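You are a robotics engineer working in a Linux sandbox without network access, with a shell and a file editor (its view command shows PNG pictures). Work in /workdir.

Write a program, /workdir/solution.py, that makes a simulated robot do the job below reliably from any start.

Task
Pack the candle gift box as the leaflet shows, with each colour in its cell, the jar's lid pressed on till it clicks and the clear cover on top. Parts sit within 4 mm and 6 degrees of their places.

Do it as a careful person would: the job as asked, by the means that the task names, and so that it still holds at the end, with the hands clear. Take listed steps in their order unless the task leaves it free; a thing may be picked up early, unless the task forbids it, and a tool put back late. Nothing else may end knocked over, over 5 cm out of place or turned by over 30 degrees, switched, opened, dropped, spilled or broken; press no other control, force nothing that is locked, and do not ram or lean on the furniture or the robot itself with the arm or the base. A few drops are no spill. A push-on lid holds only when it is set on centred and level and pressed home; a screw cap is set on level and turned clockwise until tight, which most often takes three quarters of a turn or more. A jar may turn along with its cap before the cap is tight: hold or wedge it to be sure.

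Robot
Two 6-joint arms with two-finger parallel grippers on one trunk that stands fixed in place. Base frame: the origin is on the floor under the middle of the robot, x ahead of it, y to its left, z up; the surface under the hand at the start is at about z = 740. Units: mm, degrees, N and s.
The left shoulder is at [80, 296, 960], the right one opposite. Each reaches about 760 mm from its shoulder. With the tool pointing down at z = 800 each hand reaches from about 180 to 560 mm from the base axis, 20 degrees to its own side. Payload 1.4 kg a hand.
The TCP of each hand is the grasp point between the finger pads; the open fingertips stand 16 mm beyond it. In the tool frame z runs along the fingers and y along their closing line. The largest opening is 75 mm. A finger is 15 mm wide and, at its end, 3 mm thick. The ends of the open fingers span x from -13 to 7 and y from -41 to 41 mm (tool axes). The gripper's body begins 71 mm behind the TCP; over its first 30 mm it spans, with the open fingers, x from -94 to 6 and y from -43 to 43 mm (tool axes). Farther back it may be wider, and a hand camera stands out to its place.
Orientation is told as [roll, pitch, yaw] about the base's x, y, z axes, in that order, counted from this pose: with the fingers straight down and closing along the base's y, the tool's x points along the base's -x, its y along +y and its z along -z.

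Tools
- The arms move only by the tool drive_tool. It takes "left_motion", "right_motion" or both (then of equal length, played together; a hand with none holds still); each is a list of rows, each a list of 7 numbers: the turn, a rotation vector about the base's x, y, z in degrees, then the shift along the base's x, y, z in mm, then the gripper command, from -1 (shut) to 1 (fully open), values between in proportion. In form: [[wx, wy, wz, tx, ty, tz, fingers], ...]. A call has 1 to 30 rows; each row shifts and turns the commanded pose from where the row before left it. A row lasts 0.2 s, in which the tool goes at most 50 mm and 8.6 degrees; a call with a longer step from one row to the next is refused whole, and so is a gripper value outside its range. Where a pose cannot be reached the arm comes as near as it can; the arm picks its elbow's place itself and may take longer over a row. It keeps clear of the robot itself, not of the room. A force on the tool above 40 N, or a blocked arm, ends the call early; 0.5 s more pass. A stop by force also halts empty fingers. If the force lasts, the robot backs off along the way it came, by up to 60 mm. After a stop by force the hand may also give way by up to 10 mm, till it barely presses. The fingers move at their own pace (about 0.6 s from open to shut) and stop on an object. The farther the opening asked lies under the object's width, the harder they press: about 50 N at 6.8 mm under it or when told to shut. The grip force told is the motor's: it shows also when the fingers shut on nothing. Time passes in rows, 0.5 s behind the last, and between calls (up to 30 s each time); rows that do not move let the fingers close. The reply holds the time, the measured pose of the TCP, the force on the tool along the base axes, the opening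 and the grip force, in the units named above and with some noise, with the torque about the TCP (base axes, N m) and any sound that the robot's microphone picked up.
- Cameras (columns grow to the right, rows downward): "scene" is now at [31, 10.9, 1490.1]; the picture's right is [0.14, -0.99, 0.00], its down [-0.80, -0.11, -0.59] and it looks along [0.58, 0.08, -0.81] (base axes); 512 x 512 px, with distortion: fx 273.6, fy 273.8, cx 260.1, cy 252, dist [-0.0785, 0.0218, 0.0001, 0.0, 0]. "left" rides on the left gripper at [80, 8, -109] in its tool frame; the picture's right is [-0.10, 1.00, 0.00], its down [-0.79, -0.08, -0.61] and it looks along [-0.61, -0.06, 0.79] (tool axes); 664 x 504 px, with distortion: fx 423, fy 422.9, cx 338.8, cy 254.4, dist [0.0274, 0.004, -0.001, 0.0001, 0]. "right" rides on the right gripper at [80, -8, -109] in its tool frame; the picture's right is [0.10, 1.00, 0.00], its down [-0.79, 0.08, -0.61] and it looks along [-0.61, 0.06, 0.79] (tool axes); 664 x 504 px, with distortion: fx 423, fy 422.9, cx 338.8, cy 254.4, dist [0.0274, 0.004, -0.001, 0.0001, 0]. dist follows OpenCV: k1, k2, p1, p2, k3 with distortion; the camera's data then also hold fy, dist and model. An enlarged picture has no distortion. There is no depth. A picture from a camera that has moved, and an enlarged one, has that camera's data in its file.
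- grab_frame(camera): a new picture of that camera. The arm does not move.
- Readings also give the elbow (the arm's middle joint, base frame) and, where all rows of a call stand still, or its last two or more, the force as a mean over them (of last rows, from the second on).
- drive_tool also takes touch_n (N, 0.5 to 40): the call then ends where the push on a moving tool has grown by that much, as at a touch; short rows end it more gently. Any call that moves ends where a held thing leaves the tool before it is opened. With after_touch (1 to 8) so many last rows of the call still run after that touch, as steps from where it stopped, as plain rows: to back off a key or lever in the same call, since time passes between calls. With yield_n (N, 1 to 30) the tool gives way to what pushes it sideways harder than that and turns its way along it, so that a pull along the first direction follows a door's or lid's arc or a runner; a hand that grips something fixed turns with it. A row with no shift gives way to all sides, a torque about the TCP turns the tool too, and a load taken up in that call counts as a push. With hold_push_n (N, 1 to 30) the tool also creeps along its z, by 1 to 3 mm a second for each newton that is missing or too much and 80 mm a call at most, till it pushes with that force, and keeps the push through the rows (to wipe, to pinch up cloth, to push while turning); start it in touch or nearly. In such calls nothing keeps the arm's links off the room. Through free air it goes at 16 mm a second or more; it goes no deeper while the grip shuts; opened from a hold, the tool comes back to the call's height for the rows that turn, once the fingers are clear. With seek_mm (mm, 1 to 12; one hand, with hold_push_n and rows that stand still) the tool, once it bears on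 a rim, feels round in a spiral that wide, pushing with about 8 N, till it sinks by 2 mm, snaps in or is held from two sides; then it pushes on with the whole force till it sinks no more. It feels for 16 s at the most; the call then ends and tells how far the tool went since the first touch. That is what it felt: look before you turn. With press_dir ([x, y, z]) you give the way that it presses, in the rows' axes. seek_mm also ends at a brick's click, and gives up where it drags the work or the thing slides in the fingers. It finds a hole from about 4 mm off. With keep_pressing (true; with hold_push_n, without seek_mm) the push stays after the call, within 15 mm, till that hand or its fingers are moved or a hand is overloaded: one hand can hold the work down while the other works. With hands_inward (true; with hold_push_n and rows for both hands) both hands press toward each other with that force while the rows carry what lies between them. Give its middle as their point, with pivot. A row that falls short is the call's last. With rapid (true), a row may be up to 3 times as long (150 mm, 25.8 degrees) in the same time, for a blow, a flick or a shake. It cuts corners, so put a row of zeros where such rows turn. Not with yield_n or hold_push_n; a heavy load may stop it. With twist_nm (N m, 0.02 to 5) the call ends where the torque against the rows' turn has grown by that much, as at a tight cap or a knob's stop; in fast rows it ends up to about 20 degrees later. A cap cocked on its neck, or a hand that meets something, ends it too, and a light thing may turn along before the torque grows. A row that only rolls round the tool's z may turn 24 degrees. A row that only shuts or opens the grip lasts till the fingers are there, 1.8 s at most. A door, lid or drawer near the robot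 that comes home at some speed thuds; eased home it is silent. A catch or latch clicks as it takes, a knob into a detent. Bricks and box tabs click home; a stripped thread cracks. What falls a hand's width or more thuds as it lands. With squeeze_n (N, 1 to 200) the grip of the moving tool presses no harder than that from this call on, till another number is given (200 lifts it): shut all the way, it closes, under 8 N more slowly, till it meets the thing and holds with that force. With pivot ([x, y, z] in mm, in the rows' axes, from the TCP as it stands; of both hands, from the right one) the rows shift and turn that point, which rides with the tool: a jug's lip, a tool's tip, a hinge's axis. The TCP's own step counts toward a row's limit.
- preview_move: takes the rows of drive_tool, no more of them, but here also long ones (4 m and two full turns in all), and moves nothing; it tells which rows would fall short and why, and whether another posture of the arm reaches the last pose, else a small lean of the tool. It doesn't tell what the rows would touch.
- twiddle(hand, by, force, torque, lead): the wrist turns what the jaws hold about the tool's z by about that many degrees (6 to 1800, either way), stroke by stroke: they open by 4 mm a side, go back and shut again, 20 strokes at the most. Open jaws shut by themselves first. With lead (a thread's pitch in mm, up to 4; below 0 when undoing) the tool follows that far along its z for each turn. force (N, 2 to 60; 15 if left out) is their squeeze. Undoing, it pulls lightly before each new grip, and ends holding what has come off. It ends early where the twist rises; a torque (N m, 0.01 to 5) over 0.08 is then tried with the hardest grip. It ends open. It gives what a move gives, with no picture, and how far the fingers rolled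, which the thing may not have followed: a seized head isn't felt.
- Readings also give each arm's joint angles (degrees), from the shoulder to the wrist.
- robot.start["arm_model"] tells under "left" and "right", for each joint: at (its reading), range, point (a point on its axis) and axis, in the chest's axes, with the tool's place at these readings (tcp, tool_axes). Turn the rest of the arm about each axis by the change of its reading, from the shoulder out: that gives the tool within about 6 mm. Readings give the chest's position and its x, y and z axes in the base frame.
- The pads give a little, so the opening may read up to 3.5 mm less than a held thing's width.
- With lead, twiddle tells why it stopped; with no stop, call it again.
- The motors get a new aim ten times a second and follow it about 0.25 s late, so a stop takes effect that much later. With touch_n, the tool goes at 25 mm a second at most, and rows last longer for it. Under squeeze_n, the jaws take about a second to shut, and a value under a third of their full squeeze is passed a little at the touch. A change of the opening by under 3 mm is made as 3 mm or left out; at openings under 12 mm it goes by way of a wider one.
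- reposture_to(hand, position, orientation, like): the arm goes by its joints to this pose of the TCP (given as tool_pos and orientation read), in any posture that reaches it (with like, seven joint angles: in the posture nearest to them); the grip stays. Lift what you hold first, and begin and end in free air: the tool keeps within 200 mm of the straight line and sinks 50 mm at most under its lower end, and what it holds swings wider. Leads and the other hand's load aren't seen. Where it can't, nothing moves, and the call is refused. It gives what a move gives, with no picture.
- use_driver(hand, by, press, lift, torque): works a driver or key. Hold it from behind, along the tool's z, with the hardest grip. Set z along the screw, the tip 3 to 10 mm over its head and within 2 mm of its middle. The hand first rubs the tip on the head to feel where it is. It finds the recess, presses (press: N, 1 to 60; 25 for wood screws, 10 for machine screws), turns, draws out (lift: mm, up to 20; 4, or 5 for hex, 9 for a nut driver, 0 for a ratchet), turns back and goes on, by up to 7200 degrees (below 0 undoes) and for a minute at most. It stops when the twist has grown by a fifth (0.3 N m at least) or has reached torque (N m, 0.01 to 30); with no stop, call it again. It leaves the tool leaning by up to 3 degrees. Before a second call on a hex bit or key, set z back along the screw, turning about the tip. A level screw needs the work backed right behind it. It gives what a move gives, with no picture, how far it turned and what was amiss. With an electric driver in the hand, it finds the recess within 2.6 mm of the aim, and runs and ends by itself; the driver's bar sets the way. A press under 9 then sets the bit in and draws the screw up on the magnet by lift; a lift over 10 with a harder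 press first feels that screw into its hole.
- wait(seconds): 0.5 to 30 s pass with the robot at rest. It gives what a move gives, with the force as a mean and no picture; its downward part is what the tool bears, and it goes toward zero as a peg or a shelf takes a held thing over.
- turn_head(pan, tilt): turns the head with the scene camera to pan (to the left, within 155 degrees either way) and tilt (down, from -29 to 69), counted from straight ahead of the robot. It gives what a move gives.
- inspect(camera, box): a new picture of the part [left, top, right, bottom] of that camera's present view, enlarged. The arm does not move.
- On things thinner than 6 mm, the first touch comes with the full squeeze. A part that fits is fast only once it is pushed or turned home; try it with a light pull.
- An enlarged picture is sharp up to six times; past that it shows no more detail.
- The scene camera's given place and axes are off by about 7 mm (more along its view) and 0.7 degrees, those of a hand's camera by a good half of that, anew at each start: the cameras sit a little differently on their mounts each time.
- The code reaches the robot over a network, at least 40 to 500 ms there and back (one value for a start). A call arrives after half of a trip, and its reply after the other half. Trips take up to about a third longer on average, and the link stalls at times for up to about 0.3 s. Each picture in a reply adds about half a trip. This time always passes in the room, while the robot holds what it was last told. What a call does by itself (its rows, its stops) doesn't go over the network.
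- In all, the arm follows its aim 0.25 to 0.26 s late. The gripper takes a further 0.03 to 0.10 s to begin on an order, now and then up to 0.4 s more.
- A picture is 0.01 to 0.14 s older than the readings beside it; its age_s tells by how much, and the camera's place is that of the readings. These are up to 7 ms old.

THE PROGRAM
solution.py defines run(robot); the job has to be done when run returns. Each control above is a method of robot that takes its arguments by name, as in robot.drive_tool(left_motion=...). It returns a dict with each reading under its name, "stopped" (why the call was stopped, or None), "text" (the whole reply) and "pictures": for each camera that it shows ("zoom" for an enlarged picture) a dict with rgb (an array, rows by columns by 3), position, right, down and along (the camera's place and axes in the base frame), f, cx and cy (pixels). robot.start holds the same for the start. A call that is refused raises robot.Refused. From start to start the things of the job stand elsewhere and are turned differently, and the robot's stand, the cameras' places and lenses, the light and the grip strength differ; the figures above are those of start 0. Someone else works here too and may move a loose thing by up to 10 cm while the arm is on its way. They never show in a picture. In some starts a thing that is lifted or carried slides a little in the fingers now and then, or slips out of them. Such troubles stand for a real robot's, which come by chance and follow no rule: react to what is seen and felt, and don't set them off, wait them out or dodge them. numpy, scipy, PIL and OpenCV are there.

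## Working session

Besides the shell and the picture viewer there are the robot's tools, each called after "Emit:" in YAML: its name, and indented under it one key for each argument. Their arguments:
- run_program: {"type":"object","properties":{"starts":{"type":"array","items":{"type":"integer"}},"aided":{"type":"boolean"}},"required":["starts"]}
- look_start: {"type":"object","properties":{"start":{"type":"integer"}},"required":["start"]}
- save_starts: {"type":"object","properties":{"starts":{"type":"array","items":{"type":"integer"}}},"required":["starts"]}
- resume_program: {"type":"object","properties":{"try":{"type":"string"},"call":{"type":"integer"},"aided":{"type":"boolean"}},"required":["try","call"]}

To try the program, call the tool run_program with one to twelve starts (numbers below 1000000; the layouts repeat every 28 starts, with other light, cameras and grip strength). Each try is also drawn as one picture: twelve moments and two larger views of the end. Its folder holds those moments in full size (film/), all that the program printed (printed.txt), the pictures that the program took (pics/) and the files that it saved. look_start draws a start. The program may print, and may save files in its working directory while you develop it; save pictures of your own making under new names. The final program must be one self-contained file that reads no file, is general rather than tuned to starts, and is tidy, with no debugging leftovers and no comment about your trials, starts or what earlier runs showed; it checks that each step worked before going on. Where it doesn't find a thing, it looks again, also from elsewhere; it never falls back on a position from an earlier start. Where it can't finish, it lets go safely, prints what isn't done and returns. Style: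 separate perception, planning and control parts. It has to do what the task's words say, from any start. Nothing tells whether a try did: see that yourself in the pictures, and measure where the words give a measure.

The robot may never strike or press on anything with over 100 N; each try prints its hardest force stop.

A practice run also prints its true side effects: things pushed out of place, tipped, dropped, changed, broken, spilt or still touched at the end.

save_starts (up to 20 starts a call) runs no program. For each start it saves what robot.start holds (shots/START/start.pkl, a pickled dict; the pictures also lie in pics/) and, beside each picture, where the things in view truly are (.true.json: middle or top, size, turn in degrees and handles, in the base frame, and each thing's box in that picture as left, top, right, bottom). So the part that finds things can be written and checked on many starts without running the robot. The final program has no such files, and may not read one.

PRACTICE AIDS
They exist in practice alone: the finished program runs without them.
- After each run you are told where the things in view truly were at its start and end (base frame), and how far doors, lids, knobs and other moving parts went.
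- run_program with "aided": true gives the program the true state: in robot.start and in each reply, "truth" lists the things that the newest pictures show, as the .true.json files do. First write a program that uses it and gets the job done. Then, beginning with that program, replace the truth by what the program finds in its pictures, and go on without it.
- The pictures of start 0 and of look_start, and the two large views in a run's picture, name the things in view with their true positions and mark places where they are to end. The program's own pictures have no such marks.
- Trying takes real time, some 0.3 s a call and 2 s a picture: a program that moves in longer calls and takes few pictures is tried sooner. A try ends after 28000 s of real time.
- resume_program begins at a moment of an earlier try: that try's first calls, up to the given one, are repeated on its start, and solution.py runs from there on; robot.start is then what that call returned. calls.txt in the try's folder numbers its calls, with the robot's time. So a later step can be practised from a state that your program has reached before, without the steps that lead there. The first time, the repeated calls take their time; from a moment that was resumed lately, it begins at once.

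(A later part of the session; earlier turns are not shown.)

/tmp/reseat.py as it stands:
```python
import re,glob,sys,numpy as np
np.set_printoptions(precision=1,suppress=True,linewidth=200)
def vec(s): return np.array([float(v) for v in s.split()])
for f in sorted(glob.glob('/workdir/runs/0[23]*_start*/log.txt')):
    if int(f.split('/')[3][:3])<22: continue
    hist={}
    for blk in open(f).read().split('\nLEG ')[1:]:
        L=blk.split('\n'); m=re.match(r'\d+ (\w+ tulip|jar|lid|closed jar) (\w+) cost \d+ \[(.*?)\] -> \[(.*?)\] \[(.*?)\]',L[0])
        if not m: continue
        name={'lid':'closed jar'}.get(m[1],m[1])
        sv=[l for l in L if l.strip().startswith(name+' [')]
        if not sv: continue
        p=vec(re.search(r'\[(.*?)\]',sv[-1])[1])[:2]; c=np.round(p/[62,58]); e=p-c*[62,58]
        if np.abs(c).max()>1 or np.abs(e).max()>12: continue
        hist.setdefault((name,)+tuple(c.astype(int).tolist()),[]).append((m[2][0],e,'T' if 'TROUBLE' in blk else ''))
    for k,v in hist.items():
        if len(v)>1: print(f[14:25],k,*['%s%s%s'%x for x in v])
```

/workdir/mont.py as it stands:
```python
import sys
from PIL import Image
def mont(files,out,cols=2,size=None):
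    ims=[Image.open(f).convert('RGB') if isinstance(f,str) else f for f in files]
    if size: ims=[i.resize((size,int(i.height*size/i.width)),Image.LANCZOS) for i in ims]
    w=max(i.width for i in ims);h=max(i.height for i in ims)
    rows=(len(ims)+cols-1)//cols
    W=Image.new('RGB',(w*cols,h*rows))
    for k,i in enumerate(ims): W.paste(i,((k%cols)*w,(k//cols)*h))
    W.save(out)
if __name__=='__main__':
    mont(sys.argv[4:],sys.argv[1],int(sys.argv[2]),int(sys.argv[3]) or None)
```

Emit:
run_program:
  starts: [76,77,78,79,80,81,82,83,59,66,69,70]

```text
start 76: the program ran to its end; ended at 1663 s after 809 calls; force stops 0; side effects: none; picture: runs/032_start76/film.png
truly, at the start (base frame, mm): short card divider middle [533.0, 295.0, 766.0], turned 0.0 degrees; short card divider middle [533.0, 262.0, 766.0], turned 0.0 degrees; long card divider middle [533.0, 229.0, 766.0], turned 0.0 degrees; long card divider middle [533.0, 196.0, 766.0], turned 0.0 degrees; pink tulip gift candle middle [378.0, 94.0, 776.0], turned 41.0 degrees; pink tulip gift candle middle [357.0, -322.0, 776.0], turned 125.0 degrees; green tulip gift candle middle [566.0, -261.0, 776.0], turned -49.0 degrees; green tulip gift candle middle [717.0, -239.0, 760.0], turned -75.0 degrees; orange tulip gift candle middle [384.0, -151.0, 776.0], turned -158.0 degrees; orange tulip gift candle middle [326.0, -29.0, 767.0], turned 67.0 degrees; blue tulip gift candle middle [433.0, -406.0, 760.0], turned -175.0 degrees; blue tulip gift candle middle [524.0, -88.0, 776.0], turned 13.0 degrees; white jar candle middle [493.0, -185.0, 773.0], turned 165.0 degrees; clear box cover middle [645.0, 542.0, 791.0], turned -66.0 degrees; wooden jar lid middle [485.0,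 -267.0, 757.0], turned 94.0 degrees
truly, at the end (base frame, mm): short card divider middle [562.0, 65.0, 771.0], turned -90.0 degrees; short card divider middle [500.0, 65.0, 771.0], turned -90.0 degrees; long card divider middle [531.0, 36.0, 771.0], turned 0.0 degrees; long card divider middle [531.0, 95.0, 771.0], turned 0.0 degrees; pink tulip gift candle middle [592.0, 7.0, 781.0], turned 30.0 degrees; pink tulip gift candle middle [470.0, 124.0, 781.0], turned -151.0 degrees; green tulip gift candle middle [593.0, 67.0, 781.0], turned -30.0 degrees; green tulip gift candle middle [470.0, 68.0, 781.0], turned 29.0 degrees; orange tulip gift candle middle [469.0, 9.0, 781.0], turned -150.0 degrees; orange tulip gift candle middle [593.0, 122.0, 781.0], turned 90.0 degrees; blue tulip gift candle middle [532.0, 6.0, 781.0], turned 33.0 degrees; blue tulip gift candle middle [533.0, 123.0, 781.0], turned 30.0 degrees; white jar candle middle [530.0, 65.0, 778.0], turned -173.0 degrees; clear box cover middle [532.0, 65.0, 799.0], turned -90.0 degrees; wooden jar lid middle [530.0, 65.0, 804.0], turned 143.0 degrees
The gift box is packed.

start 77: the program ran to its end; ended at 774 s after 463 calls; force stops 0; side effects: none; picture: runs/032_start77/film.png
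truly, at the start (base frame, mm): short card divider middle [483.0, 345.0, 766.0], turned 0.0 degrees; short card divider middle [483.0, 312.0, 766.0], turned 0.0 degrees; long card divider middle [483.0, 279.0, 766.0], turned 0.0 degrees; long card divider middle [483.0, 246.0, 766.0], turned 0.0 degrees; pink tulip gift candle middle [338.0, 142.0, 776.0], turned -126.0 degrees; pink tulip gift candle middle [518.0, -111.0, 776.0], turned -90.0 degrees; green tulip gift candle middle [326.0, -269.0, 776.0], turned -153.0 degrees; green tulip gift candle middle [457.0, -22.0, 776.0], turned -10.0 degrees; orange tulip gift candle middle [389.0, -38.0, 776.0], turned 103.0 degrees; orange tulip gift candle middle [439.0, -107.0, 776.0], turned -100.0 degrees; blue tulip gift candle middle [579.0, -260.0, 776.0], turned 112.0 degrees; blue tulip gift candle middle [279.0, -79.0, 767.0], turned 64.0 degrees; white jar candle middle [280.0, -168.0, 769.0], turned -77.0 degrees; clear box cover middle [517.0, 506.0, 793.0], turned 87.0 degrees; wooden jar lid middle [400.0, -283.0, 757.0], turned -10.0 degrees; gift box board middle [448.0, 140.0, 751.0], turned -90.0 degrees
truly, at the end (base frame, mm): short card divider middle [451.0, 116.0, 771.0], turned -90.0 degrees; short card divider middle [513.0, 116.0, 771.0], turned -90.0 degrees; long card divider middle [482.0, 87.0, 771.0], turned 0.0 degrees; long card divider middle [482.0, 145.0, 771.0], turned 0.0 degrees; pink tulip gift candle middle [545.0, 59.0, 781.0], turned -151.0 degrees; pink tulip gift candle middle [422.0, 173.0, 781.0], turned -90.0 degrees; green tulip gift candle middle [420.0, 115.0, 781.0], turned -149.0 degrees; green tulip gift candle middle [544.0, 116.0, 781.0], turned -30.0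 degrees; orange tulip gift candle middle [543.0, 173.0, 781.0], turned 89.0 degrees; orange tulip gift candle middle [421.0, 60.0, 781.0], turned -90.0 degrees; blue tulip gift candle middle [483.0, 58.0, 781.0], turned 151.0 degrees; blue tulip gift candle middle [484.0, 173.0, 781.0], turned 90.0 degrees; white jar candle middle [482.0, 116.0, 778.0], turned 53.0 degrees; clear box cover middle [483.0, 115.0, 799.0], turned -90.0 degrees; wooden jar lid middle [482.0, 116.0, 804.0], turned 41.0 degrees
The gift box is packed.

start 78: the program ran to its end; ended at 896 s after 547 calls; force stops 0; side effects: none; picture: runs/032_start78/film.png
truly, at the start (base frame, mm): short card divider middle [433.0, 345.0, 766.0], turned 0.0 degrees; short card divider middle [433.0, 312.0, 766.0], turned 0.0 degrees; long card divider middle [433.0, 279.0, 766.0], turned 0.0 degrees; long card divider middle [433.0, 246.0, 766.0], turned 0.0 degrees; pink tulip gift candle middle [266.0, 26.0, 776.0], turned 39.0 degrees; pink tulip gift candle middle [471.0, -215.0, 776.0], turned -81.0 degrees; green tulip gift candle middle [388.0, -35.0, 776.0], turned -90.0 degrees; green tulip gift candle middle [224.0, -194.0, 767.0], turned -6.0 degrees; orange tulip gift candle middle [322.0, -286.0, 776.0], turned 70.0 degrees; orange tulip gift candle middle [291.0, 112.0, 776.0], turned -162.0 degrees; blue tulip gift candle middle [255.0, -69.0, 776.0], turned -104.0 degrees; blue tulip gift candle middle [468.0, -35.0, 776.0], turned -90.0 degrees; white jar candle middle [313.0, -184.0, 773.0], turned 153.0 degrees; clear box cover middle [419.0, 572.0, 794.0], turned 82.0 degrees; wooden jar lid middle [404.0, -290.0, 757.0], turned 21.0 degrees
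truly, at the end (base frame, mm): short card divider middle [402.0, 116.0, 771.0], turned -90.0 degrees; short card divider middle [464.0, 116.0, 771.0], turned -90.0 degrees; long card divider middle [433.0, 87.0, 771.0], turned 0.0 degrees; long card divider middle [432.0, 145.0, 771.0], turned 0.0 degrees; pink tulip gift candle middle [494.0, 58.0, 781.0], turned 90.0 degrees; pink tulip gift candle middle [372.0, 174.0, 781.0], turned -30.0 degrees; green tulip gift candle middle [494.0, 116.0, 781.0], turned -90.0 degrees; green tulip gift candle middle [371.0, 115.0, 781.0], turned -149.0 degrees; orange tulip gift candle middle [373.0, 59.0, 781.0], turned 90.0 degrees; orange tulip gift candle middle [495.0, 174.0, 781.0], turned -151.0 degrees; blue tulip gift candle middle [434.0, 57.0, 781.0], turned -149.0 degrees; blue tulip gift candle middle [435.0, 175.0, 781.0], turned -90.0 degrees; white jar candle middle [433.0, 116.0, 778.0], turned 165.0 degrees; clear box cover middle [433.0, 117.0, 799.0], turned -90.0 degrees; wooden jar lid middle [433.0, 116.0, 804.0], turned 72.0 degrees
The gift box is packed.

start 79: the program ran to its end; ended at 997 s after 555 calls; force stops 0; side effects: none; picture: runs/032_start79/film.png
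truly, at the start (base frame, mm): short card divider middle [433.0, 195.0, 766.0], turned 0.0 degrees; short card divider middle [433.0, 162.0, 766.0], turned 0.0 degrees; long card divider middle [433.0, 129.0, 766.0], turned 0.0 degrees; long card divider middle [433.0, 96.0, 766.0], turned 0.0 degrees; pink tulip gift candle middle [344.0, -189.0, 776.0], turned -10.0 degrees; pink tulip gift candle middle [439.0, -212.0, 776.0], turned 61.0 degrees; green tulip gift candle middle [273.0, 134.0, 776.0], turned 27.0 degrees; green tulip gift candle middle [375.0, -323.0, 776.0], turned 136.0 degrees; orange tulip gift candle middle [283.0, -423.0, 776.0], turned -160.0 degrees; orange tulip gift candle middle [525.0, -417.0, 776.0], turned -144.0 degrees; blue tulip gift candle middle [292.0, -347.0, 776.0], turned -117.0 degrees; blue tulip gift candle middle [451.0, -403.0, 776.0], turned -3.0 degrees; white jar candle middle [227.0, -220.0, 768.0], turned -171.0 degrees; clear box cover middle [369.0, 397.0, 794.0], turned 78.0 degrees; wooden jar lid middle [388.0, -410.0, 757.0], turned 90.0 degrees; shallow pink gift box middle [433.0, -35.0, 768.0], turned -90.0 degrees
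truly, at the end (base frame, mm): short card divider middle [462.0, -33.0, 771.0], turned -90.0 degrees; short card divider middle [400.0, -33.0, 771.0], turned -90.0 degrees; long card divider middle [432.0, -62.0, 771.0], turned 0.0 degrees; long card divider middle [431.0, -4.0, 771.0], turned 0.0 degrees; pink tulip gift candle middle [370.0, 25.0, 781.0], turned 31.0 degrees; pink tulip gift candle middle [493.0, -88.0, 781.0], turned 90.0 degrees; green tulip gift candle middle [495.0, -35.0, 781.0], turned -29.0 degrees; green tulip gift candle middle [369.0, -33.0, 781.0], turned 151.0 degrees; orange tulip gift candle middle [372.0, -91.0, 781.0], turned -30.0 degrees; orange tulip gift candle middle [495.0, 26.0, 781.0], turned -90.0 degrees; blue tulip gift candle middle [431.0, -91.0, 781.0], turned -149.0 degrees; blue tulip gift candle middle [432.0, 26.0, 781.0], turned 90.0 degrees; white jar candle middle [432.0, -33.0, 778.0], turned -119.0 degrees; clear box cover middle [432.0, -34.0, 799.0], turned -90.0 degrees; wooden jar lid middle [432.0, -33.0, 804.0], turned 121.0 degrees
The gift box is packed.

start 80: the program ran to its end; ended at 865 s after 519 calls; force stops 0; side effects: none; picture: runs/032_start80/film.png
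truly, at the start (base frame, mm): short card divider middle [483.0, 195.0, 766.0], turned 0.0 degrees; short card divider middle [483.0, 162.0, 766.0], turned 0.0 degrees; long card divider middle [483.0, 129.0, 766.0], turned 0.0 degrees; long card divider middle [483.0, 96.0, 766.0], turned 0.0 degrees; pink tulip gift candle middle [555.0, -407.0, 776.0], turned 88.0 degrees; pink tulip gift candle middle [340.0, -417.0, 776.0], turned -63.0 degrees; green tulip gift candle middle [329.0, -349.0, 776.0], turned 2.0 degrees; green tulip gift candle middle [323.0, -186.0, 776.0], turned 59.0 degrees; orange tulip gift candle middle [518.0, -337.0, 776.0], turned -90.0 degrees; orange tulip gift candle middle [401.0, -185.0, 776.0], turned -44.0 degrees; blue tulip gift candle middle [306.0, -84.0, 776.0], turned 155.0 degrees; blue tulip gift candle middle [441.0, -362.0, 776.0], turned -140.0 degrees; white jar candle middle [438.0, -261.0, 773.0], turned -90.0 degrees; clear box cover middle [439.0, 415.0, 794.0], turned -96.0 degrees; wooden jar lid middle [429.0, -446.0, 757.0], turned 142.0 degrees; shallow pink gift box middle [483.0, -35.0, 768.0], turned -90.0 degrees
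truly, at the end (base frame, mm): short card divider middle [514.0, -35.0, 771.0], turned -90.0 degrees; short card divider middle [453.0, -35.0, 771.0], turned -90.0 degrees; long card divider middle [484.0, -64.0, 771.0], turned 0.0 degrees; long card divider middle [483.0, -6.0, 771.0], turned 0.0 degrees; pink tulip gift candle middle [546.0, -94.0, 781.0], turned 150.0 degrees; pink tulip gift candle middle [423.0, 22.0, 781.0], turned 30.0 degrees; green tulip gift candle middle [422.0, -35.0, 781.0], turned 90.0 degrees; green tulip gift candle middle [544.0, -37.0, 781.0], turned 30.0 degrees; orange tulip gift candle middle [422.0, -92.0, 781.0], turned -30.0 degrees; orange tulip gift candle middle [548.0, 21.0, 781.0], turned -30.0 degrees; blue tulip gift candle middle [485.0, -94.0, 781.0], turned 151.0 degrees; blue tulip gift candle middle [484.0, 24.0, 781.0], turned -90.0 degrees; white jar candle middle [486.0, -35.0, 778.0], turned -40.0 degrees; clear box cover middle [485.0, -37.0, 799.0], turned 90.0 degrees; wooden jar lid middle [486.0, -35.0, 804.0], turned -167.0 degrees
The gift box is packed.

start 81: the program ran to its end; ended at 1127 s after 661 calls; force stops 0; side effects: none; picture: runs/032_start81/film.png
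truly, at the start (base frame, mm): short card divider middle [533.0, 245.0, 766.0], turned 0.0 degrees; short card divider middle [533.0, 212.0, 766.0], turned 0.0 degrees; long card divider middle [533.0, 179.0, 766.0], turned 0.0 degrees; long card divider middle [533.0, 146.0, 766.0], turned 0.0 degrees; pink tulip gift candle middle [498.0, -197.0, 776.0], turned -83.0 degrees; pink tulip gift candle middle [328.0, -172.0, 767.0], turned -101.0 degrees; green tulip gift candle middle [574.0, -135.0, 776.0], turned 159.0 degrees; green tulip gift candle middle [559.0, -294.0, 776.0], turned 140.0 degrees; orange tulip gift candle middle [358.0, -35.0, 776.0], turned 24.0 degrees; orange tulip gift candle middle [408.0, -211.0, 776.0], turned -90.0 degrees; blue tulip gift candle middle [529.0, -366.0, 776.0], turned -107.0 degrees; blue tulip gift candle middle [420.0, -357.0, 776.0], turned -149.0 degrees; white jar candle middle [332.0, -322.0, 769.0], turned 60.0 degrees; clear box cover middle [557.0, 419.0, 794.0], turned 163.0 degrees; wooden jar lid middle [576.0, -218.0, 757.0], turned 167.0 degrees
truly, at the end (base frame, mm): short card divider middle [502.0, 16.0, 771.0], turned -90.0 degrees; short card divider middle [564.0, 16.0, 771.0], turned -90.0 degrees; long card divider middle [533.0, -13.0, 771.0], turned 0.0 degrees; long card divider middle [533.0, 44.0, 771.0], turned 0.0 degrees; pink tulip gift candle middle [597.0, -44.0, 781.0], turned -30.0 degrees; pink tulip gift candle middle [473.0, 72.0, 781.0], turned -91.0 degrees; green tulip gift candle middle [595.0, 18.0, 781.0], turned -150.0 degrees; green tulip gift candle middle [472.0, 14.0, 781.0], turned -150.0 degrees; orange tulip gift candle middle [595.0, 72.0, 781.0], turned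 30.0 degrees; orange tulip gift candle middle [472.0, -43.0, 781.0], turned -30.0 degrees; blue tulip gift candle middle [532.0, -44.0, 781.0], turned -27.0 degrees; blue tulip gift candle middle [534.0, 75.0, 781.0], turned -89.0 degrees; white jar candle middle [534.0, 17.0, 778.0], turned 41.0 degrees; clear box cover middle [534.0, 16.0, 799.0], turned 90.0 degrees; wooden jar lid middle [534.0, 17.0, 804.0], turned -141.0 degrees
The gift box is packed.

start 82: the program ran to its end; ended at 1039 s after 644 calls; force stops 0; side effects: none; picture: runs/032_start82/film.png
truly, at the start (base frame, mm): short card divider middle [583.0, 295.0, 766.0], turned 0.0 degrees; short card divider middle [583.0, 262.0, 766.0], turned 0.0 degrees; long card divider middle [583.0, 229.0, 766.0], turned 0.0 degrees; long card divider middle [583.0, 196.0, 766.0], turned 0.0 degrees; pink tulip gift candle middle [376.0, -222.0, 767.0], turned 147.0 degrees; pink tulip gift candle middle [458.0, -84.0, 776.0], turned -164.0 degrees; green tulip gift candle middle [528.0, -408.0, 760.0], turned -18.0 degrees; green tulip gift candle middle [477.0, -167.0, 776.0], turned -102.0 degrees; orange tulip gift candle middle [556.0, -196.0, 776.0], turned 176.0 degrees; orange tulip gift candle middle [377.0, -110.0, 767.0], turned 165.0 degrees; blue tulip gift candle middle [552.0, -132.0, 776.0], turned -88.0 degrees; blue tulip gift candle middle [627.0, -310.0, 776.0], turned 54.0 degrees; white jar candle middle [374.0, -19.0, 768.0], turned 86.0 degrees; clear box cover middle [521.0, 463.0, 794.0], turned 110.0 degrees; wooden jar lid middle [430.0, -302.0, 757.0], turned -155.0 degrees
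truly, at the end (base frame, mm): short card divider middle [516.0, 70.0, 771.0], turned -90.0 degrees; short card divider middle [578.0, 70.0, 771.0], turned -90.0 degrees; long card divider middle [547.0, 41.0, 771.0], turned 0.0 degrees; long card divider middle [547.0, 99.0, 771.0], turned 0.0 degrees; pink tulip gift candle middle [608.0, 14.0, 781.0], turned 150.0 degrees; pink tulip gift candle middle [487.0, 127.0, 781.0], turned -151.0 degrees; green tulip gift candle middle [485.0, 67.0, 781.0], turned 89.0 degrees; green tulip gift candle middle [608.0, 70.0, 781.0], turned -90.0 degrees; orange tulip gift candle middle [485.0, 12.0, 781.0], turned -149.0 degrees; orange tulip gift candle middle [608.0, 127.0, 781.0], turned 150.0 degrees; blue tulip gift candle middle [547.0, 128.0, 781.0], turned -90.0 degrees; blue tulip gift candle middle [546.0, 13.0, 781.0], turned 90.0 degrees; white jar candle middle [547.0, 70.0, 778.0], turned 35.0 degrees; clear box cover middle [548.0, 69.0, 799.0], turned 90.0 degrees; wooden jar lid middle [547.0, 70.0, 804.0], turned -123.0 degrees
The gift box is packed.

start 83: the program ran to its end; ended at 924 s after 506 calls; force stops 0; side effects: none; picture: runs/032_start83/film.png
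truly, at the start (base frame, mm): short card divider middle [483.0, 345.0, 766.0], turned 0.0 degrees; short card divider middle [483.0, 312.0, 766.0], turned 0.0 degrees; long card divider middle [483.0, 279.0, 766.0], turned 0.0 degrees; long card divider middle [483.0, 246.0, 766.0], turned 0.0 degrees; pink tulip gift candle middle [337.0, 25.0, 776.0], turned -146.0 degrees; pink tulip gift candle middle [491.0, -162.0, 776.0], turned -63.0 degrees; green tulip gift candle middle [405.0, -201.0, 776.0], turned -21.0 degrees; green tulip gift candle middle [278.0, -44.0, 767.0], turned -180.0 degrees; orange tulip gift candle middle [348.0, -272.0, 776.0], turned -7.0 degrees; orange tulip gift candle middle [555.0, -291.0, 776.0], turned 119.0 degrees; blue tulip gift candle middle [310.0, -191.0, 776.0], turned 26.0 degrees; blue tulip gift candle middle [518.0, -35.0, 776.0], turned -90.0 degrees; white jar candle middle [363.0, -77.0, 773.0], turned 46.0 degrees; clear box cover middle [545.0, 515.0, 793.0], turned 92.0 degrees; wooden jar lid middle [445.0, -309.0, 754.0], turned 158.0 degrees; gift box board middle [448.0, 140.0, 751.0], turned -90.0 degrees
truly, at the end (base frame, mm): short card divider middle [450.0, 115.0, 771.0], turned -90.0 degrees; short card divider middle [512.0, 115.0, 771.0], turned -90.0 degrees; long card divider middle [481.0, 86.0, 771.0], turned 0.0 degrees; long card divider middle [481.0, 144.0, 771.0], turned 0.0 degrees; pink tulip gift candle middle [544.0, 57.0, 781.0], turned -151.0 degrees; pink tulip gift candle middle [419.0, 173.0, 781.0], turned -29.0 degrees; green tulip gift candle middle [421.0, 113.0, 781.0], turned 30.0 degrees; green tulip gift candle middle [542.0, 114.0, 781.0], turned -150.0 degrees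; orange tulip gift candle middle [544.0, 173.0, 781.0], turned 87.0 degrees; orange tulip gift candle middle [421.0, 58.0, 781.0], turned 152.0 degrees; blue tulip gift candle middle [482.0, 173.0, 781.0], turned 29.0 degrees; blue tulip gift candle middle [483.0, 57.0, 781.0], turned -90.0 degrees; white jar candle middle [482.0, 116.0, 778.0], turned 46.0 degrees; clear box cover middle [482.0, 114.0, 799.0], turned -90.0 degrees; wooden jar lid middle [482.0, 116.0, 804.0], turned -43.0 degrees
The gift box is packed.

start 59: the program ran to its end; ended at 926 s after 502 calls; force stops 0; side effects: none; picture: runs/032_start59/film.png
truly, at the start (base frame, mm): short card divider middle [483.0, 195.0, 766.0], turned 0.0 degrees; short card divider middle [483.0, 162.0, 766.0], turned 0.0 degrees; long card divider middle [483.0, 129.0, 766.0], turned 0.0 degrees; long card divider middle [483.0, 96.0, 766.0], turned 0.0 degrees; pink tulip gift candle middle [410.0, -185.0, 776.0], turned -39.0 degrees; pink tulip gift candle middle [275.0, -100.0, 767.0], turned -166.0 degrees; green tulip gift candle middle [280.0, -199.0, 767.0], turned -152.0 degrees; green tulip gift candle middle [349.0, -277.0, 776.0], turned 22.0 degrees; orange tulip gift candle middle [456.0, -418.0, 776.0], turned -90.0 degrees; orange tulip gift candle middle [381.0, -438.0, 776.0], turned -56.0 degrees; blue tulip gift candle middle [277.0, -398.0, 767.0], turned -153.0 degrees; blue tulip gift candle middle [514.0, -305.0, 776.0], turned 112.0 degrees; white jar candle middle [438.0, -261.0, 773.0], turned -90.0 degrees; clear box cover middle [481.0, 360.0, 794.0], turned 157.0 degrees; wooden jar lid middle [542.0, -413.0, 757.0], turned 131.0 degrees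; shallow pink gift box middle [483.0, -35.0, 768.0], turned -90.0 degrees
truly, at the end (base frame, mm): short card divider middle [451.0, -35.0, 771.0], turned -90.0 degrees; short card divider middle [513.0, -35.0, 771.0], turned -90.0 degrees; long card divider middle [482.0, -64.0, 771.0], turned 0.0 degrees; long card divider middle [482.0, -6.0, 771.0], turned 0.0 degrees; pink tulip gift candle middle [544.0, -92.0, 781.0], turned -31.0 degrees; pink tulip gift candle middle [420.0, 21.0, 781.0], turned -151.0 degrees; green tulip gift candle middle [420.0, -33.0, 781.0], turned 150.0 degrees; green tulip gift candle middle [544.0, -37.0, 781.0], turned 30.0 degrees; orange tulip gift candle middle [420.0, -93.0, 781.0], turned -90.0 degrees; orange tulip gift candle middle [543.0, 24.0, 781.0], turned 30.0 degrees; blue tulip gift candle middle [484.0, -92.0, 781.0], turned -30.0 degrees; blue tulip gift candle middle [484.0, 25.0, 781.0], turned 150.0 degrees; white jar candle middle [482.0, -35.0, 778.0], turned -49.0 degrees; clear box cover middle [483.0, -36.0, 799.0], turned 90.0 degrees; wooden jar lid middle [482.0, -35.0, 804.0], turned 171.0 degrees
The gift box is packed.

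start 66: the program ran to its end; ended at 914 s after 495 calls; force stops 0; side effects: none; picture: runs/032_start66/film.png
truly, at the start (base frame, mm): short card divider middle [483.0, 245.0, 766.0], turned 0.0 degrees; short card divider middle [483.0, 212.0, 766.0], turned 0.0 degrees; long card divider middle [483.0, 179.0, 766.0], turned 0.0 degrees; long card divider middle [483.0, 146.0, 766.0], turned 0.0 degrees; pink tulip gift candle middle [334.0, -111.0, 776.0], turned -65.0 degrees; pink tulip gift candle middle [370.0, -352.0, 776.0], turned 106.0 degrees; green tulip gift candle middle [278.0, -376.0, 767.0], turned -12.0 degrees; green tulip gift candle middle [594.0, -352.0, 776.0], turned -17.0 degrees; orange tulip gift candle middle [427.0, -271.0, 776.0], turned 56.0 degrees; orange tulip gift candle middle [440.0, -149.0, 776.0], turned 165.0 degrees; blue tulip gift candle middle [331.0, -226.0, 776.0], turned -47.0 degrees; blue tulip gift candle middle [518.0, -135.0, 776.0], turned -90.0 degrees; white jar candle middle [519.0, -202.0, 773.0], turned -39.0 degrees; clear box cover middle [419.0, 445.0, 794.0], turned 144.0 degrees; wooden jar lid middle [482.0, -355.0, 757.0], turned 49.0 degrees
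truly, at the end (base frame, mm): short card divider middle [449.0, 15.0, 771.0], turned -91.0 degrees; short card divider middle [511.0, 14.0, 771.0], turned -91.0 degrees; long card divider middle [480.0, -14.0, 771.0], turned -1.0 degrees; long card divider middle [480.0, 44.0, 771.0], turned -1.0 degrees; pink tulip gift candle middle [420.0, 72.0, 781.0], turned -90.0 degrees; pink tulip gift candle middle [541.0, -44.0, 781.0], turned 146.0 degrees; green tulip gift candle middle [419.0, 16.0, 781.0], turned -30.0 degrees; green tulip gift candle middle [543.0, 13.0, 781.0], turned 29.0 degrees; orange tulip gift candle middle [418.0, -41.0, 781.0], turned 90.0 degrees; orange tulip gift candle middle [543.0, 72.0, 781.0], turned 149.0 degrees; blue tulip gift candle middle [482.0, -42.0, 781.0], turned -30.0 degrees; blue tulip gift candle middle [481.0, 74.0, 781.0], turned -31.0 degrees; white jar candle middle [482.0, 13.0, 778.0], turned 0.0 degrees; clear box cover middle [481.0, 16.0, 799.0], turned 89.0 degrees; wooden jar lid middle [482.0, 13.0, 804.0], turned 98.0 degrees
The gift box is packed.

start 69: the program ran to its end; ended at 1168 s after 666 calls; force stops 0; side effects: none; picture: runs/032_start69/film.png
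truly, at the start (base frame, mm): short card divider middle [483.0, 345.0, 766.0], turned 0.0 degrees; short card divider middle [483.0, 312.0, 766.0], turned 0.0 degrees; long card divider middle [483.0, 279.0, 766.0], turned 0.0 degrees; long card divider middle [483.0, 246.0, 766.0], turned 0.0 degrees; pink tulip gift candle middle [335.0, -67.0, 776.0], turned -17.0 degrees; pink tulip gift candle middle [440.0, -57.0, 776.0], turned 86.0 degrees; green tulip gift candle middle [664.0, -214.0, 759.0], turned -90.0 degrees; green tulip gift candle middle [526.0, -198.0, 776.0], turned 125.0 degrees; orange tulip gift candle middle [514.0, -364.0, 759.0], turned 150.0 degrees; orange tulip gift candle middle [321.0, 100.0, 776.0], turned 10.0 degrees; blue tulip gift candle middle [329.0, -143.0, 776.0], turned -35.0 degrees; blue tulip gift candle middle [518.0, -35.0, 776.0], turned -90.0 degrees; white jar candle middle [315.0, -239.0, 773.0], turned -102.0 degrees; clear box cover middle [416.0, 512.0, 794.0], turned 136.0 degrees; wooden jar lid middle [443.0, -306.0, 755.0], turned -45.0 degrees; gift box board middle [448.0, 140.0, 751.0], turned -90.0 degrees
truly, at the end (base frame, mm): short card divider middle [451.0, 117.0, 771.0], turned -90.0 degrees; short card divider middle [513.0, 116.0, 771.0], turned -90.0 degrees; long card divider middle [482.0, 87.0, 771.0], turned 0.0 degrees; long card divider middle [483.0, 146.0, 771.0], turned -1.0 degrees; pink tulip gift candle middle [421.0, 173.0, 781.0], turned -30.0 degrees; pink tulip gift candle middle [545.0, 56.0, 781.0], turned 90.0 degrees; green tulip gift candle middle [420.0, 116.0, 781.0], turned -91.0 degrees; green tulip gift candle middle [546.0, 115.0, 781.0], turned -150.0 degrees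; orange tulip gift candle middle [422.0, 58.0, 781.0], turned -90.0 degrees; orange tulip gift candle middle [544.0, 174.0, 781.0], turned 28.0 degrees; blue tulip gift candle middle [481.0, 173.0, 781.0], turned -31.0 degrees; blue tulip gift candle middle [483.0, 59.0, 781.0], turned -90.0 degrees; white jar candle middle [481.0, 115.0, 778.0], turned -94.0 degrees; clear box cover middle [483.0, 115.0, 799.0], turned 90.0 degrees; wooden jar lid middle [481.0, 115.0, 804.0], turned 123.0 degrees
The gift box is packed.

start 70: the program ran to its end; ended at 861 s after 500 calls; force stops 0; side effects: none; picture: runs/032_start70/film.png
truly, at the start (base frame, mm): short card divider middle [483.0, 145.0, 766.0], turned 0.0 degrees; short card divider middle [483.0, 112.0, 766.0], turned 0.0 degrees; long card divider middle [483.0, 79.0, 766.0], turned 0.0 degrees; long card divider middle [483.0, 46.0, 766.0], turned 0.0 degrees; pink tulip gift candle middle [446.0, -559.0, 759.0], turned -2.0 degrees; pink tulip gift candle middle [396.0, -410.0, 776.0], turned 6.0 degrees; green tulip gift candle middle [330.0, -313.0, 776.0], turned 18.0 degrees; green tulip gift candle middle [302.0, -148.0, 776.0], turned -56.0 degrees; orange tulip gift candle middle [360.0, -485.0, 776.0], turned 156.0 degrees; orange tulip gift candle middle [274.0, -419.0, 767.0], turned -20.0 degrees; blue tulip gift candle middle [492.0, -241.0, 776.0], turned -170.0 degrees; white jar candle middle [333.0, -54.0, 773.0], turned 164.0 degrees; clear box cover middle [474.0, 352.0, 794.0], turned -178.0 degrees; wooden jar lid middle [512.0, -419.0, 757.0], turned -67.0 degrees; shallow pink gift box middle [483.0, -85.0, 768.0], turned -90.0 degrees; gift box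 board middle [448.0, -60.0, 751.0], turned -90.0 degrees
truly, at the end (base frame, mm): short card divider middle [511.0, -86.0, 771.0], turned -90.0 degrees; short card divider middle [449.0, -86.0, 771.0], turned -90.0 degrees; long card divider middle [481.0, -58.0, 771.0], turned 0.0 degrees; long card divider middle [480.0, -116.0, 771.0], turned 0.0 degrees; pink tulip gift candle middle [419.0, -28.0, 781.0], turned 151.0 degrees; pink tulip gift candle middle [544.0, -142.0, 781.0], turned 90.0 degrees; green tulip gift candle middle [542.0, -86.0, 781.0], turned 90.0 degrees; green tulip gift candle middle [417.0, -84.0, 781.0], turned -90.0 degrees; orange tulip gift candle middle [542.0, -28.0, 781.0], turned -152.0 degrees; orange tulip gift candle middle [418.0, -144.0, 781.0], turned 90.0 degrees; blue tulip gift candle middle [480.0, -143.0, 781.0], turned 150.0 degrees; blue tulip gift candle middle [481.0, -26.0, 781.0], turned -149.0 degrees; white jar candle middle [480.0, -85.0, 778.0], turned 166.0 degrees; clear box cover middle [481.0, -87.0, 799.0], turned 90.0 degrees; wooden jar lid middle [480.0, -85.0, 804.0], turned -27.0 degrees
The gift box is packed.
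```

```bash
cd /workdir; cat /tmp/tr.sh; bash /tmp/tr.sh 032 150 12; python3 /tmp/reseat.py | grep 032_
```

```text
for d in /workdir/runs/$1_start*; do echo "== $(basename $d) legs $(grep -c ^LEG $d/log.txt)"; grep -n -E "^(TROUBLE|STOP|REFUSED)|TEXT" $d/log.txt | grep -v "heard: snap" | cut -c1-${2:-110} | awk -F: '{k=$0; sub(/^[0-9]+:/,"",k); if(k==p){n++; next} if(n)print "     x"n+1; n=0; p=k; print} END{if(n)print "     x"n+1}' | head -${3:-12}; done
== 032_start59 legs 18
307:TROUBLE the orange tulip is not where it was
== 032_start66 legs 17
515:TROUBLE the pink tulip is not where it was
== 032_start69 legs 24
377:STOP stopped in row 6 (right hand): the held thing left the tool; the commanded pose is now the measured one [] [40.5  62.42 45.6  28.87 90.17  3.
378:TROUBLE the right hand was stopped: stopped in row 6 (right hand): the held thing left the tool; the commanded pose is now the measured one
379:TROUBLE the green tulip slipped out
== 032_start70 legs 18
608:STOP stopped in row 6 (left hand): the held thing left the tool; the commanded pose is now the measured one [] [ -9.38   7.59 116.89  13.95  84.69
609:TROUBLE the left hand was stopped: stopped in row 6 (left hand): the held thing left the tool; the commanded pose is now the measured one
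610:TROUBLE the cover slipped out
== 032_start76 legs 32
259:STOP stopped in row 7 (right hand): the held thing left the tool; the commanded pose is now the measured one [] [ 14.69  25.05 107.35  14.13  87.6
260:TROUBLE the right hand was stopped: stopped in row 7 (right hand): the held thing left the tool; the commanded pose is now the measured one
262:TROUBLE the jar slipped out
688:TROUBLE the right hand cannot reach its aim
736:TROUBLE the green tulip is not where it was
823:STOP stopped in row 8 (left hand): the held thing left the tool; the commanded pose is now the measured one [] [ 30.35  40.27  76.14  44.92  84.76
824:TROUBLE the left hand was stopped: stopped in row 8 (left hand): the held thing left the tool; the commanded pose is now the measured one
825:TROUBLE the green tulip slipped out
914:STOP stopped in row 6 (left hand): the held thing left the tool; the commanded pose is now the measured one [] [-28.24  72.71  19.36  54.78  60.63
915:TROUBLE the left hand was stopped: stopped in row 6 (left hand): the held thing left the tool; the commanded pose is now the measured one
916:TROUBLE the cover slipped out
== 032_start77 legs 16
== 032_start78 legs 19
213:TROUBLE the long divider does not go into its place
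== 032_start79 legs 20
358:TROUBLE the green tulip is not where it was
== 032_start80 legs 16
90:TROUBLE the short divider does not go into its place
== 032_start81 legs 20
== 032_start82 legs 18
364:TROUBLE the lid does not go into its place
== 032_start83 legs 18
032_start66 ('orange tulip', 1, 1) l[2.6 0.1] l[ 0.5 -0.6]
032_start69 ('green tulip', 1, 0) r[-4.9 -2.4] l[ 2.  -1.4]
032_start69 ('pink tulip', 1, -1) l[ 2.9 -1. ] l[ 1.5 -1.7]
032_start76 ('closed jar', 0, 0) r[3. 1.] l[ 0.1 -0.8]
032_start76 ('orange tulip', 1, 1) l[ 3.8 -1.2] l[ 0.1 -1.7]
032_start76 ('blue tulip', 0, -1) r[-1.  -3.3] r[ 1.7 -1.9]
032_start76 ('green tulip', -1, 0) r[ 0.7 -2.8] l[3.5 0.4]T l[1.6 1.4]
032_start77 ('blue tulip', 0, 1) l[ 1.9 -3.5] l[ 1.8 -1.1]
032_start78 ('pink tulip', 1, -1) l[-3.5  0.9] r[-0.5 -0.1]
032_start78 ('green tulip', -1, 0) l[1. 3.] r[ 0.4 -0.8]
032_start79 ('orange tulip', -1, -1) r[1.9 2.6] r[2.6 0.8]
032_start80 ('green tulip', 1, 0) r[2.9 0.3] r[-1.4 -1.5]
032_start81 ('closed jar', 0, 0) r[3.2 0.7] l[ 1.4 -2.3] l[1.6 1.2]
032_start81 ('blue tulip', 0, -1) r[ 2.7 -0.7] r[-1.1 -1.5]
```

```bash
cd /workdir; grep -a -n -E "^LEG|^TROUBLE" runs/032_start76/log.txt | cut -c1-150 | sed -n 5,60p; sed -n 672,692p runs/032_start76/log.txt | cut -c1-150
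```

```text
248:LEG 73 jar right cost 20 [ 492.94 -186.78  773.05] -> [531.54  63.54 754.  ] [ 0.49  0.17 -0.86]
260:TROUBLE the right hand was stopped: stopped in row 7 (right hand): the held thing left the tool; the commanded pose is now the measured one
262:TROUBLE the jar slipped out
267:LEG 374 jar right cost 20 [ 493.73 -186.98  773.08] -> [531.54  63.54 754.  ] [ 0.49  0.18 -0.85]
304:LEG 437 lid right cost 28 [ 484.34 -268.71  757.05] -> [533.45  62.57 796.  ] [ 0.51 -0.09 -0.86]
353:LEG 339 closed jar left cost 16 [534.84  64.69 783.11] -> [531.95  63.87 754.  ] [ 0.27 -0.32 -0.91]
392:LEG 565 orange tulip left cost 13 [326.99 -30.07 767.02] -> [594.79 120.96 754.  ] [ 0.19 -0.38 -0.91]
434:LEG 634 orange tulip left cost 18 [598.59 119.65 781.02] -> [594.8  120.94 754.  ] [ 0.39 -0.34 -0.86]
465:LEG 507 green tulip right cost 26 [ 565.16 -262.99  775.97] -> [593.98  62.94 754.  ] [ 0.64  0.24 -0.73]
495:LEG 679 pink tulip left cost 17 [379.51  93.   776.02] -> [593.13   4.93 754.  ] [ 0.46 -0.39 -0.8 ]
528:LEG 787 blue tulip left cost 17 [524.26 -89.87 775.99] -> [532.84 121.81 754.  ] [ 0.33 -0.51 -0.8 ]
555:LEG 733 blue tulip right cost 47 [ 431.43 -407.69  759.53] -> [ 436.61 -300.99  749.  ] [ 0.16  0.63 -0.76]
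558:LEG 844 blue tulip right cost 49 [ 422.71 -409.62  755.54] -> [ 436.61 -300.99  749.  ] [ 0.16  0.62 -0.77]
577:LEG 886 blue tulip right cost 13 [ 434.81 -299.59  775.96] -> [531.16   5.83 754.  ] [ 0.42 -0.05 -0.91]
609:LEG 939 blue tulip right cost 20 [530.13   2.46 780.99] -> [531.2   5.8 754. ] [ 0.34  0.39 -0.86]
650:LEG 997 pink tulip right cost 14 [ 355.72 -322.68  775.97] -> [470.9  122.68 754.  ] [ 0.42 -0.3  -0.86]
685:LEG 1056 green tulip right cost 81 [ 716.99 -242.7   759.65] -> [ 393.57 -116.37  765.44] [ 0.68  0.2  -0.71]
688:TROUBLE the right hand cannot reach its aim
694:LEG 1079 green tulip right cost 83 [ 716.36 -242.71  759.85] -> [ 393.02 -116.68  767.34] [ 0.7   0.18 -0.69]
715:LEG 1131 green tulip right cost 52 [382.19 -90.44 768.7 ] -> [386.35 -60.62 749.  ] [ 0.15 -0.56 -0.82]
733:LEG 835 green tulip left cost 10 [385.11 -64.61 775.98] -> [470.09  64.69 754.  ] [ 0.27 -0.15 -0.95]
736:TROUBLE the green tulip is not where it was
742:LEG 1178 green tulip right cost 49 [465.27 -88.85 768.7 ] -> [ 404.13 -110.52  765.73] [ 0.02 -0.01 -1.  ]
763:LEG 1258 green tulip right cost 43 [386.83 -92.91 768.7 ] -> [ 437.91 -121.    749.  ] [ 0.44 -0.49 -0.76]
781:LEG 1309 green tulip right cost 10 [ 438.4  -121.21  774.96] -> [470.09  64.68 754.  ] [ 0.44 -0.   -0.9 ]
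811:LEG 1198 green tulip left cost 13 [470.75  61.89 781.  ] -> [470.12  64.7  754.  ] [ 0.2  -0.24 -0.95]
824:TROUBLE the left hand was stopped: stopped in row 8 (left hand): the held thing left the tool; the commanded pose is now the measured one
825:TROUBLE the green tulip slipped out
830:LEG 1393 green tulip left cost 19 [473.61  65.01 780.99] -> [470.12  64.7  754.  ] [ 0.32  0.27 -0.91]
834:LEG 1403 green tulip left cost 18 [473.54  64.93 780.93] -> [470.12  64.7  754.  ] [ 0.23 -0.36 -0.91]
871:LEG 1360 orange tulip right cost 9 [ 385.15 -151.76  774.87] -> [469.34   6.69 754.  ] [ 0.26  0.22 -0.94]
903:LEG 1458 cover left cost 126 [655.1  543.44 776.69] -> [521.78 413.41 749.  ] [ 0.72 -0.18 -0.67]
915:TROUBLE the left hand was stopped: stopped in row 6 (left hand): the held thing left the tool; the commanded pose is now the measured one
916:TROUBLE the cover slipped out
921:LEG 1548 cover left cost 105 [669.81 547.59 778.09] -> [521.78 413.41 749.  ] [ 0.78 -0.2  -0.59]
941:LEG 1597 cover left cost 16 [530.64 413.35 788.32] -> [532.21  63.83 753.  ] [ 0.49  0.1  -0.86]
        step [0.3  0.   0.   0.12 0.11 0.  ] [ 0.51 -0.06  0.01  0.18  0.18  0.01] [-0.02  0.04  0.02 -3.45  2.31 -0.71]
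        step [-0.23  0.24  0.   -0.19 -0.09  0.  ] [-0.26  0.26 -0.03 -0.04 -0.08  0.02] [ 0.08  0.06 -0.12  1.96 -1.68 -0.83]
        step [ 0.    0.    0.   -0.13  0.    0.  ] [-0.02 -0.05  0.07 -0.22 -0.05 -0.08] [ 0.12 -0.05 -0.04  0.17  1.09  0.11]
      settle 3 [ 0.07  0.05 -0.19 -0.51  0.17 -0.17]
   lower 0
   push [-0. -0. -1.] 0.0 [-0.15  0.02 -0.   -0.35 -0.47 -2.53] [-3.  -3.8 -1.3]
      settle 0 [-0.15  0.02 -0.   -0.35 -0.47 -2.03]
   rise [-0.34  0.38  0.04 -0.24  0.13 32.24]
   travel right lack -8.0 41
   box v149 score 372 share 0.83 [-0.    0.01  0.  ]
SURVEY 14 box [532.09  63.81] -0.81
      orange tulip [-145.15 -217.74   -0.02] tilt 0.1 yaw 22.8 share 0.66
      pink tulip [-60.47  57.86   5.01] tilt 0.0 yaw 90.0 share 0.67
LEG 1056 green tulip right cost 81 [ 716.99 -242.7   759.65] -> [ 393.57 -116.37  765.44] [ 0.68  0.2  -0.71]
   travel right lack -1.0 49
   sight v152 green tulip score 40 share 0.48 surprise 2.3 [-1.18  3.55 -1.32 -5.52 -4.69  0.19]
TROUBLE the right hand cannot reach its aim
   rise [ -0.3    5.85   0.03 -20.4   -1.9   13.98]
   travel right lack -12.0 50
   box v153 score 369 share 0.82 [-0. -0.  0.]
SURVEY 14 box [532.08  63.82] -0.81
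```

View /workdir/runs/032_start76/film.png

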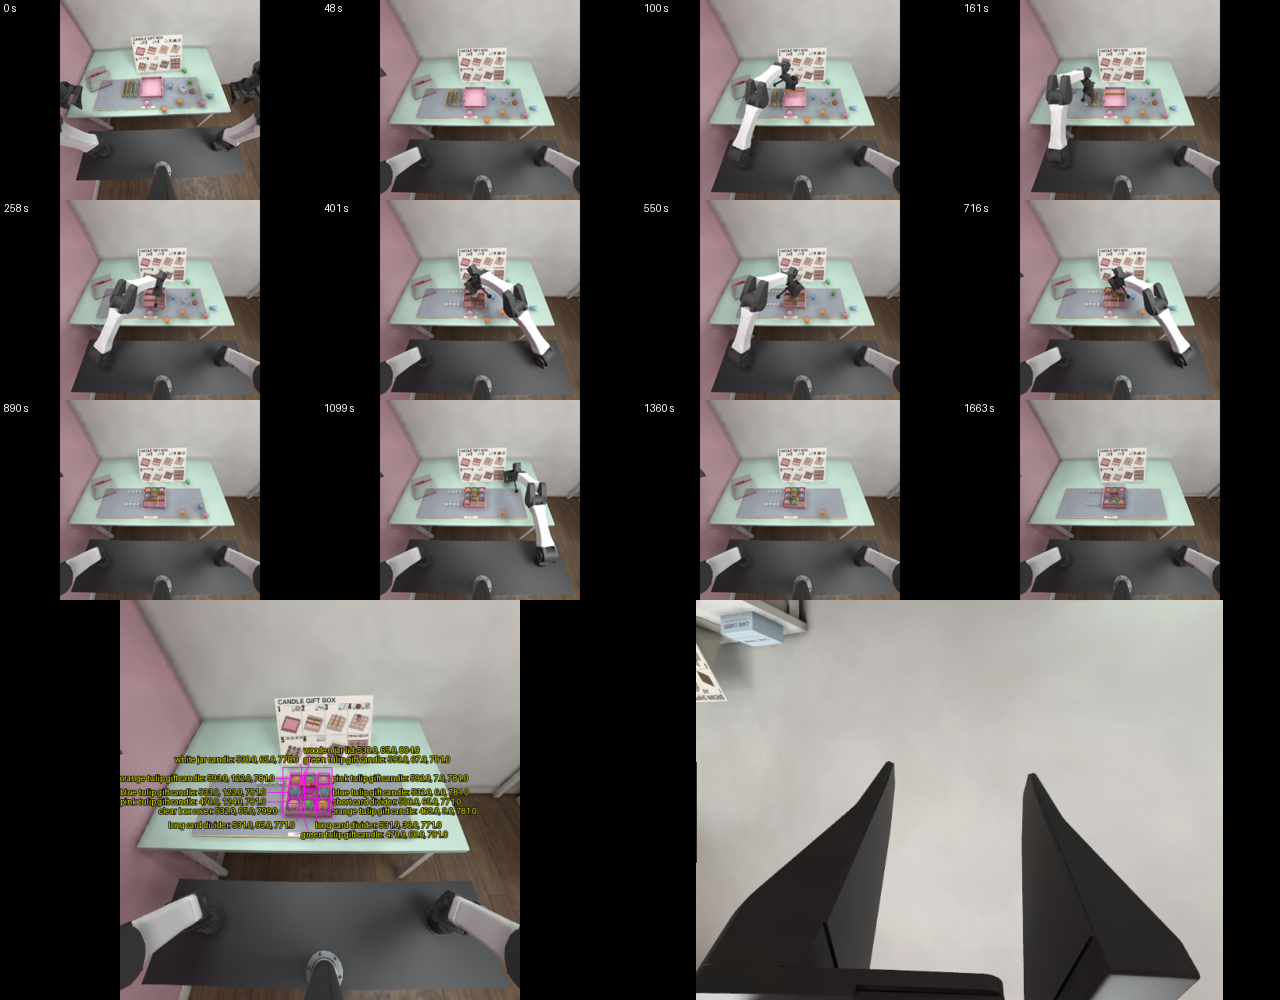

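```bash
cd /workdir; sed -n 726,742p runs/032_start76/log.txt | cut -c1-150; ls runs/032_start76 | grep -E '^v1(6[5-9]|7[0-6]).*png' | tr '\n' ' '
```

```text
      settle 0 [ 0.16 -0.38  0.05  2.29  0.33  2.36]
   push [-0. -0. -1.] 0.0 [ 0.07 -0.14 -0.11  1.06  0.74  0.15] [ 0.   0.1 -0.4]
   rise [ 0.02  0.09 -0.01  0.34  0.02 38.18]
   travel right lack -4.3 43
   box v165 score 370 share 0.83 [-0. -0. -0.]
SURVEY 14 box [532.08  63.81] -0.81
      green tulip [-145.07 -130.51   -0.02] tilt 0.2 yaw 51.1 share 0.68
LEG 835 green tulip left cost 10 [385.11 -64.61 775.98] -> [470.09  64.69 754.  ] [ 0.27 -0.15 -0.95]
   travel left lack -3.4 37
   sight v168 green tulip score 1 share 0.01 surprise 0.6 [-0.01  0.01  1.51  2.75  2.28  0.27]
TROUBLE the green tulip is not where it was
   rise [ 0.01  0.01 -0.    0.43 -0.65 12.89]
   travel left lack -12.0 37
   box v169 score 369 share 0.82 [ 0. -0.  0.]
SURVEY 14 box [532.08  63.81] -0.81
      green tulip [ -90.31 -145.71   16.73] tilt 83.7 yaw 52.7 share 0.58
LEG 1178 green tulip right cost 49 [465.27 -88.85 768.7 ] -> [ 404.13 -110.52  765.73] [ 0.02 -0.01 -1.  ]
v165_sz_survey.png v166_sz_survey.png v167_sz_survey.png v168_l_tulip_pick.png v169_sz_survey.png v170_sz_survey.png v171_sz_survey.png v172_r_tulip_pick.png v173_r_tulip_pick.png v174_r_tulip_place.png v175_sz_survey.png v176_sz_survey.png 
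```

```bash
cd /workdir; python3 mont.py /tmp/m76.png 3 440 runs/032_start76/v165_sz_survey.png runs/032_start76/v168_l_tulip_pick.png runs/032_start76/v169_sz_survey.png
```

```text
(no output)
```

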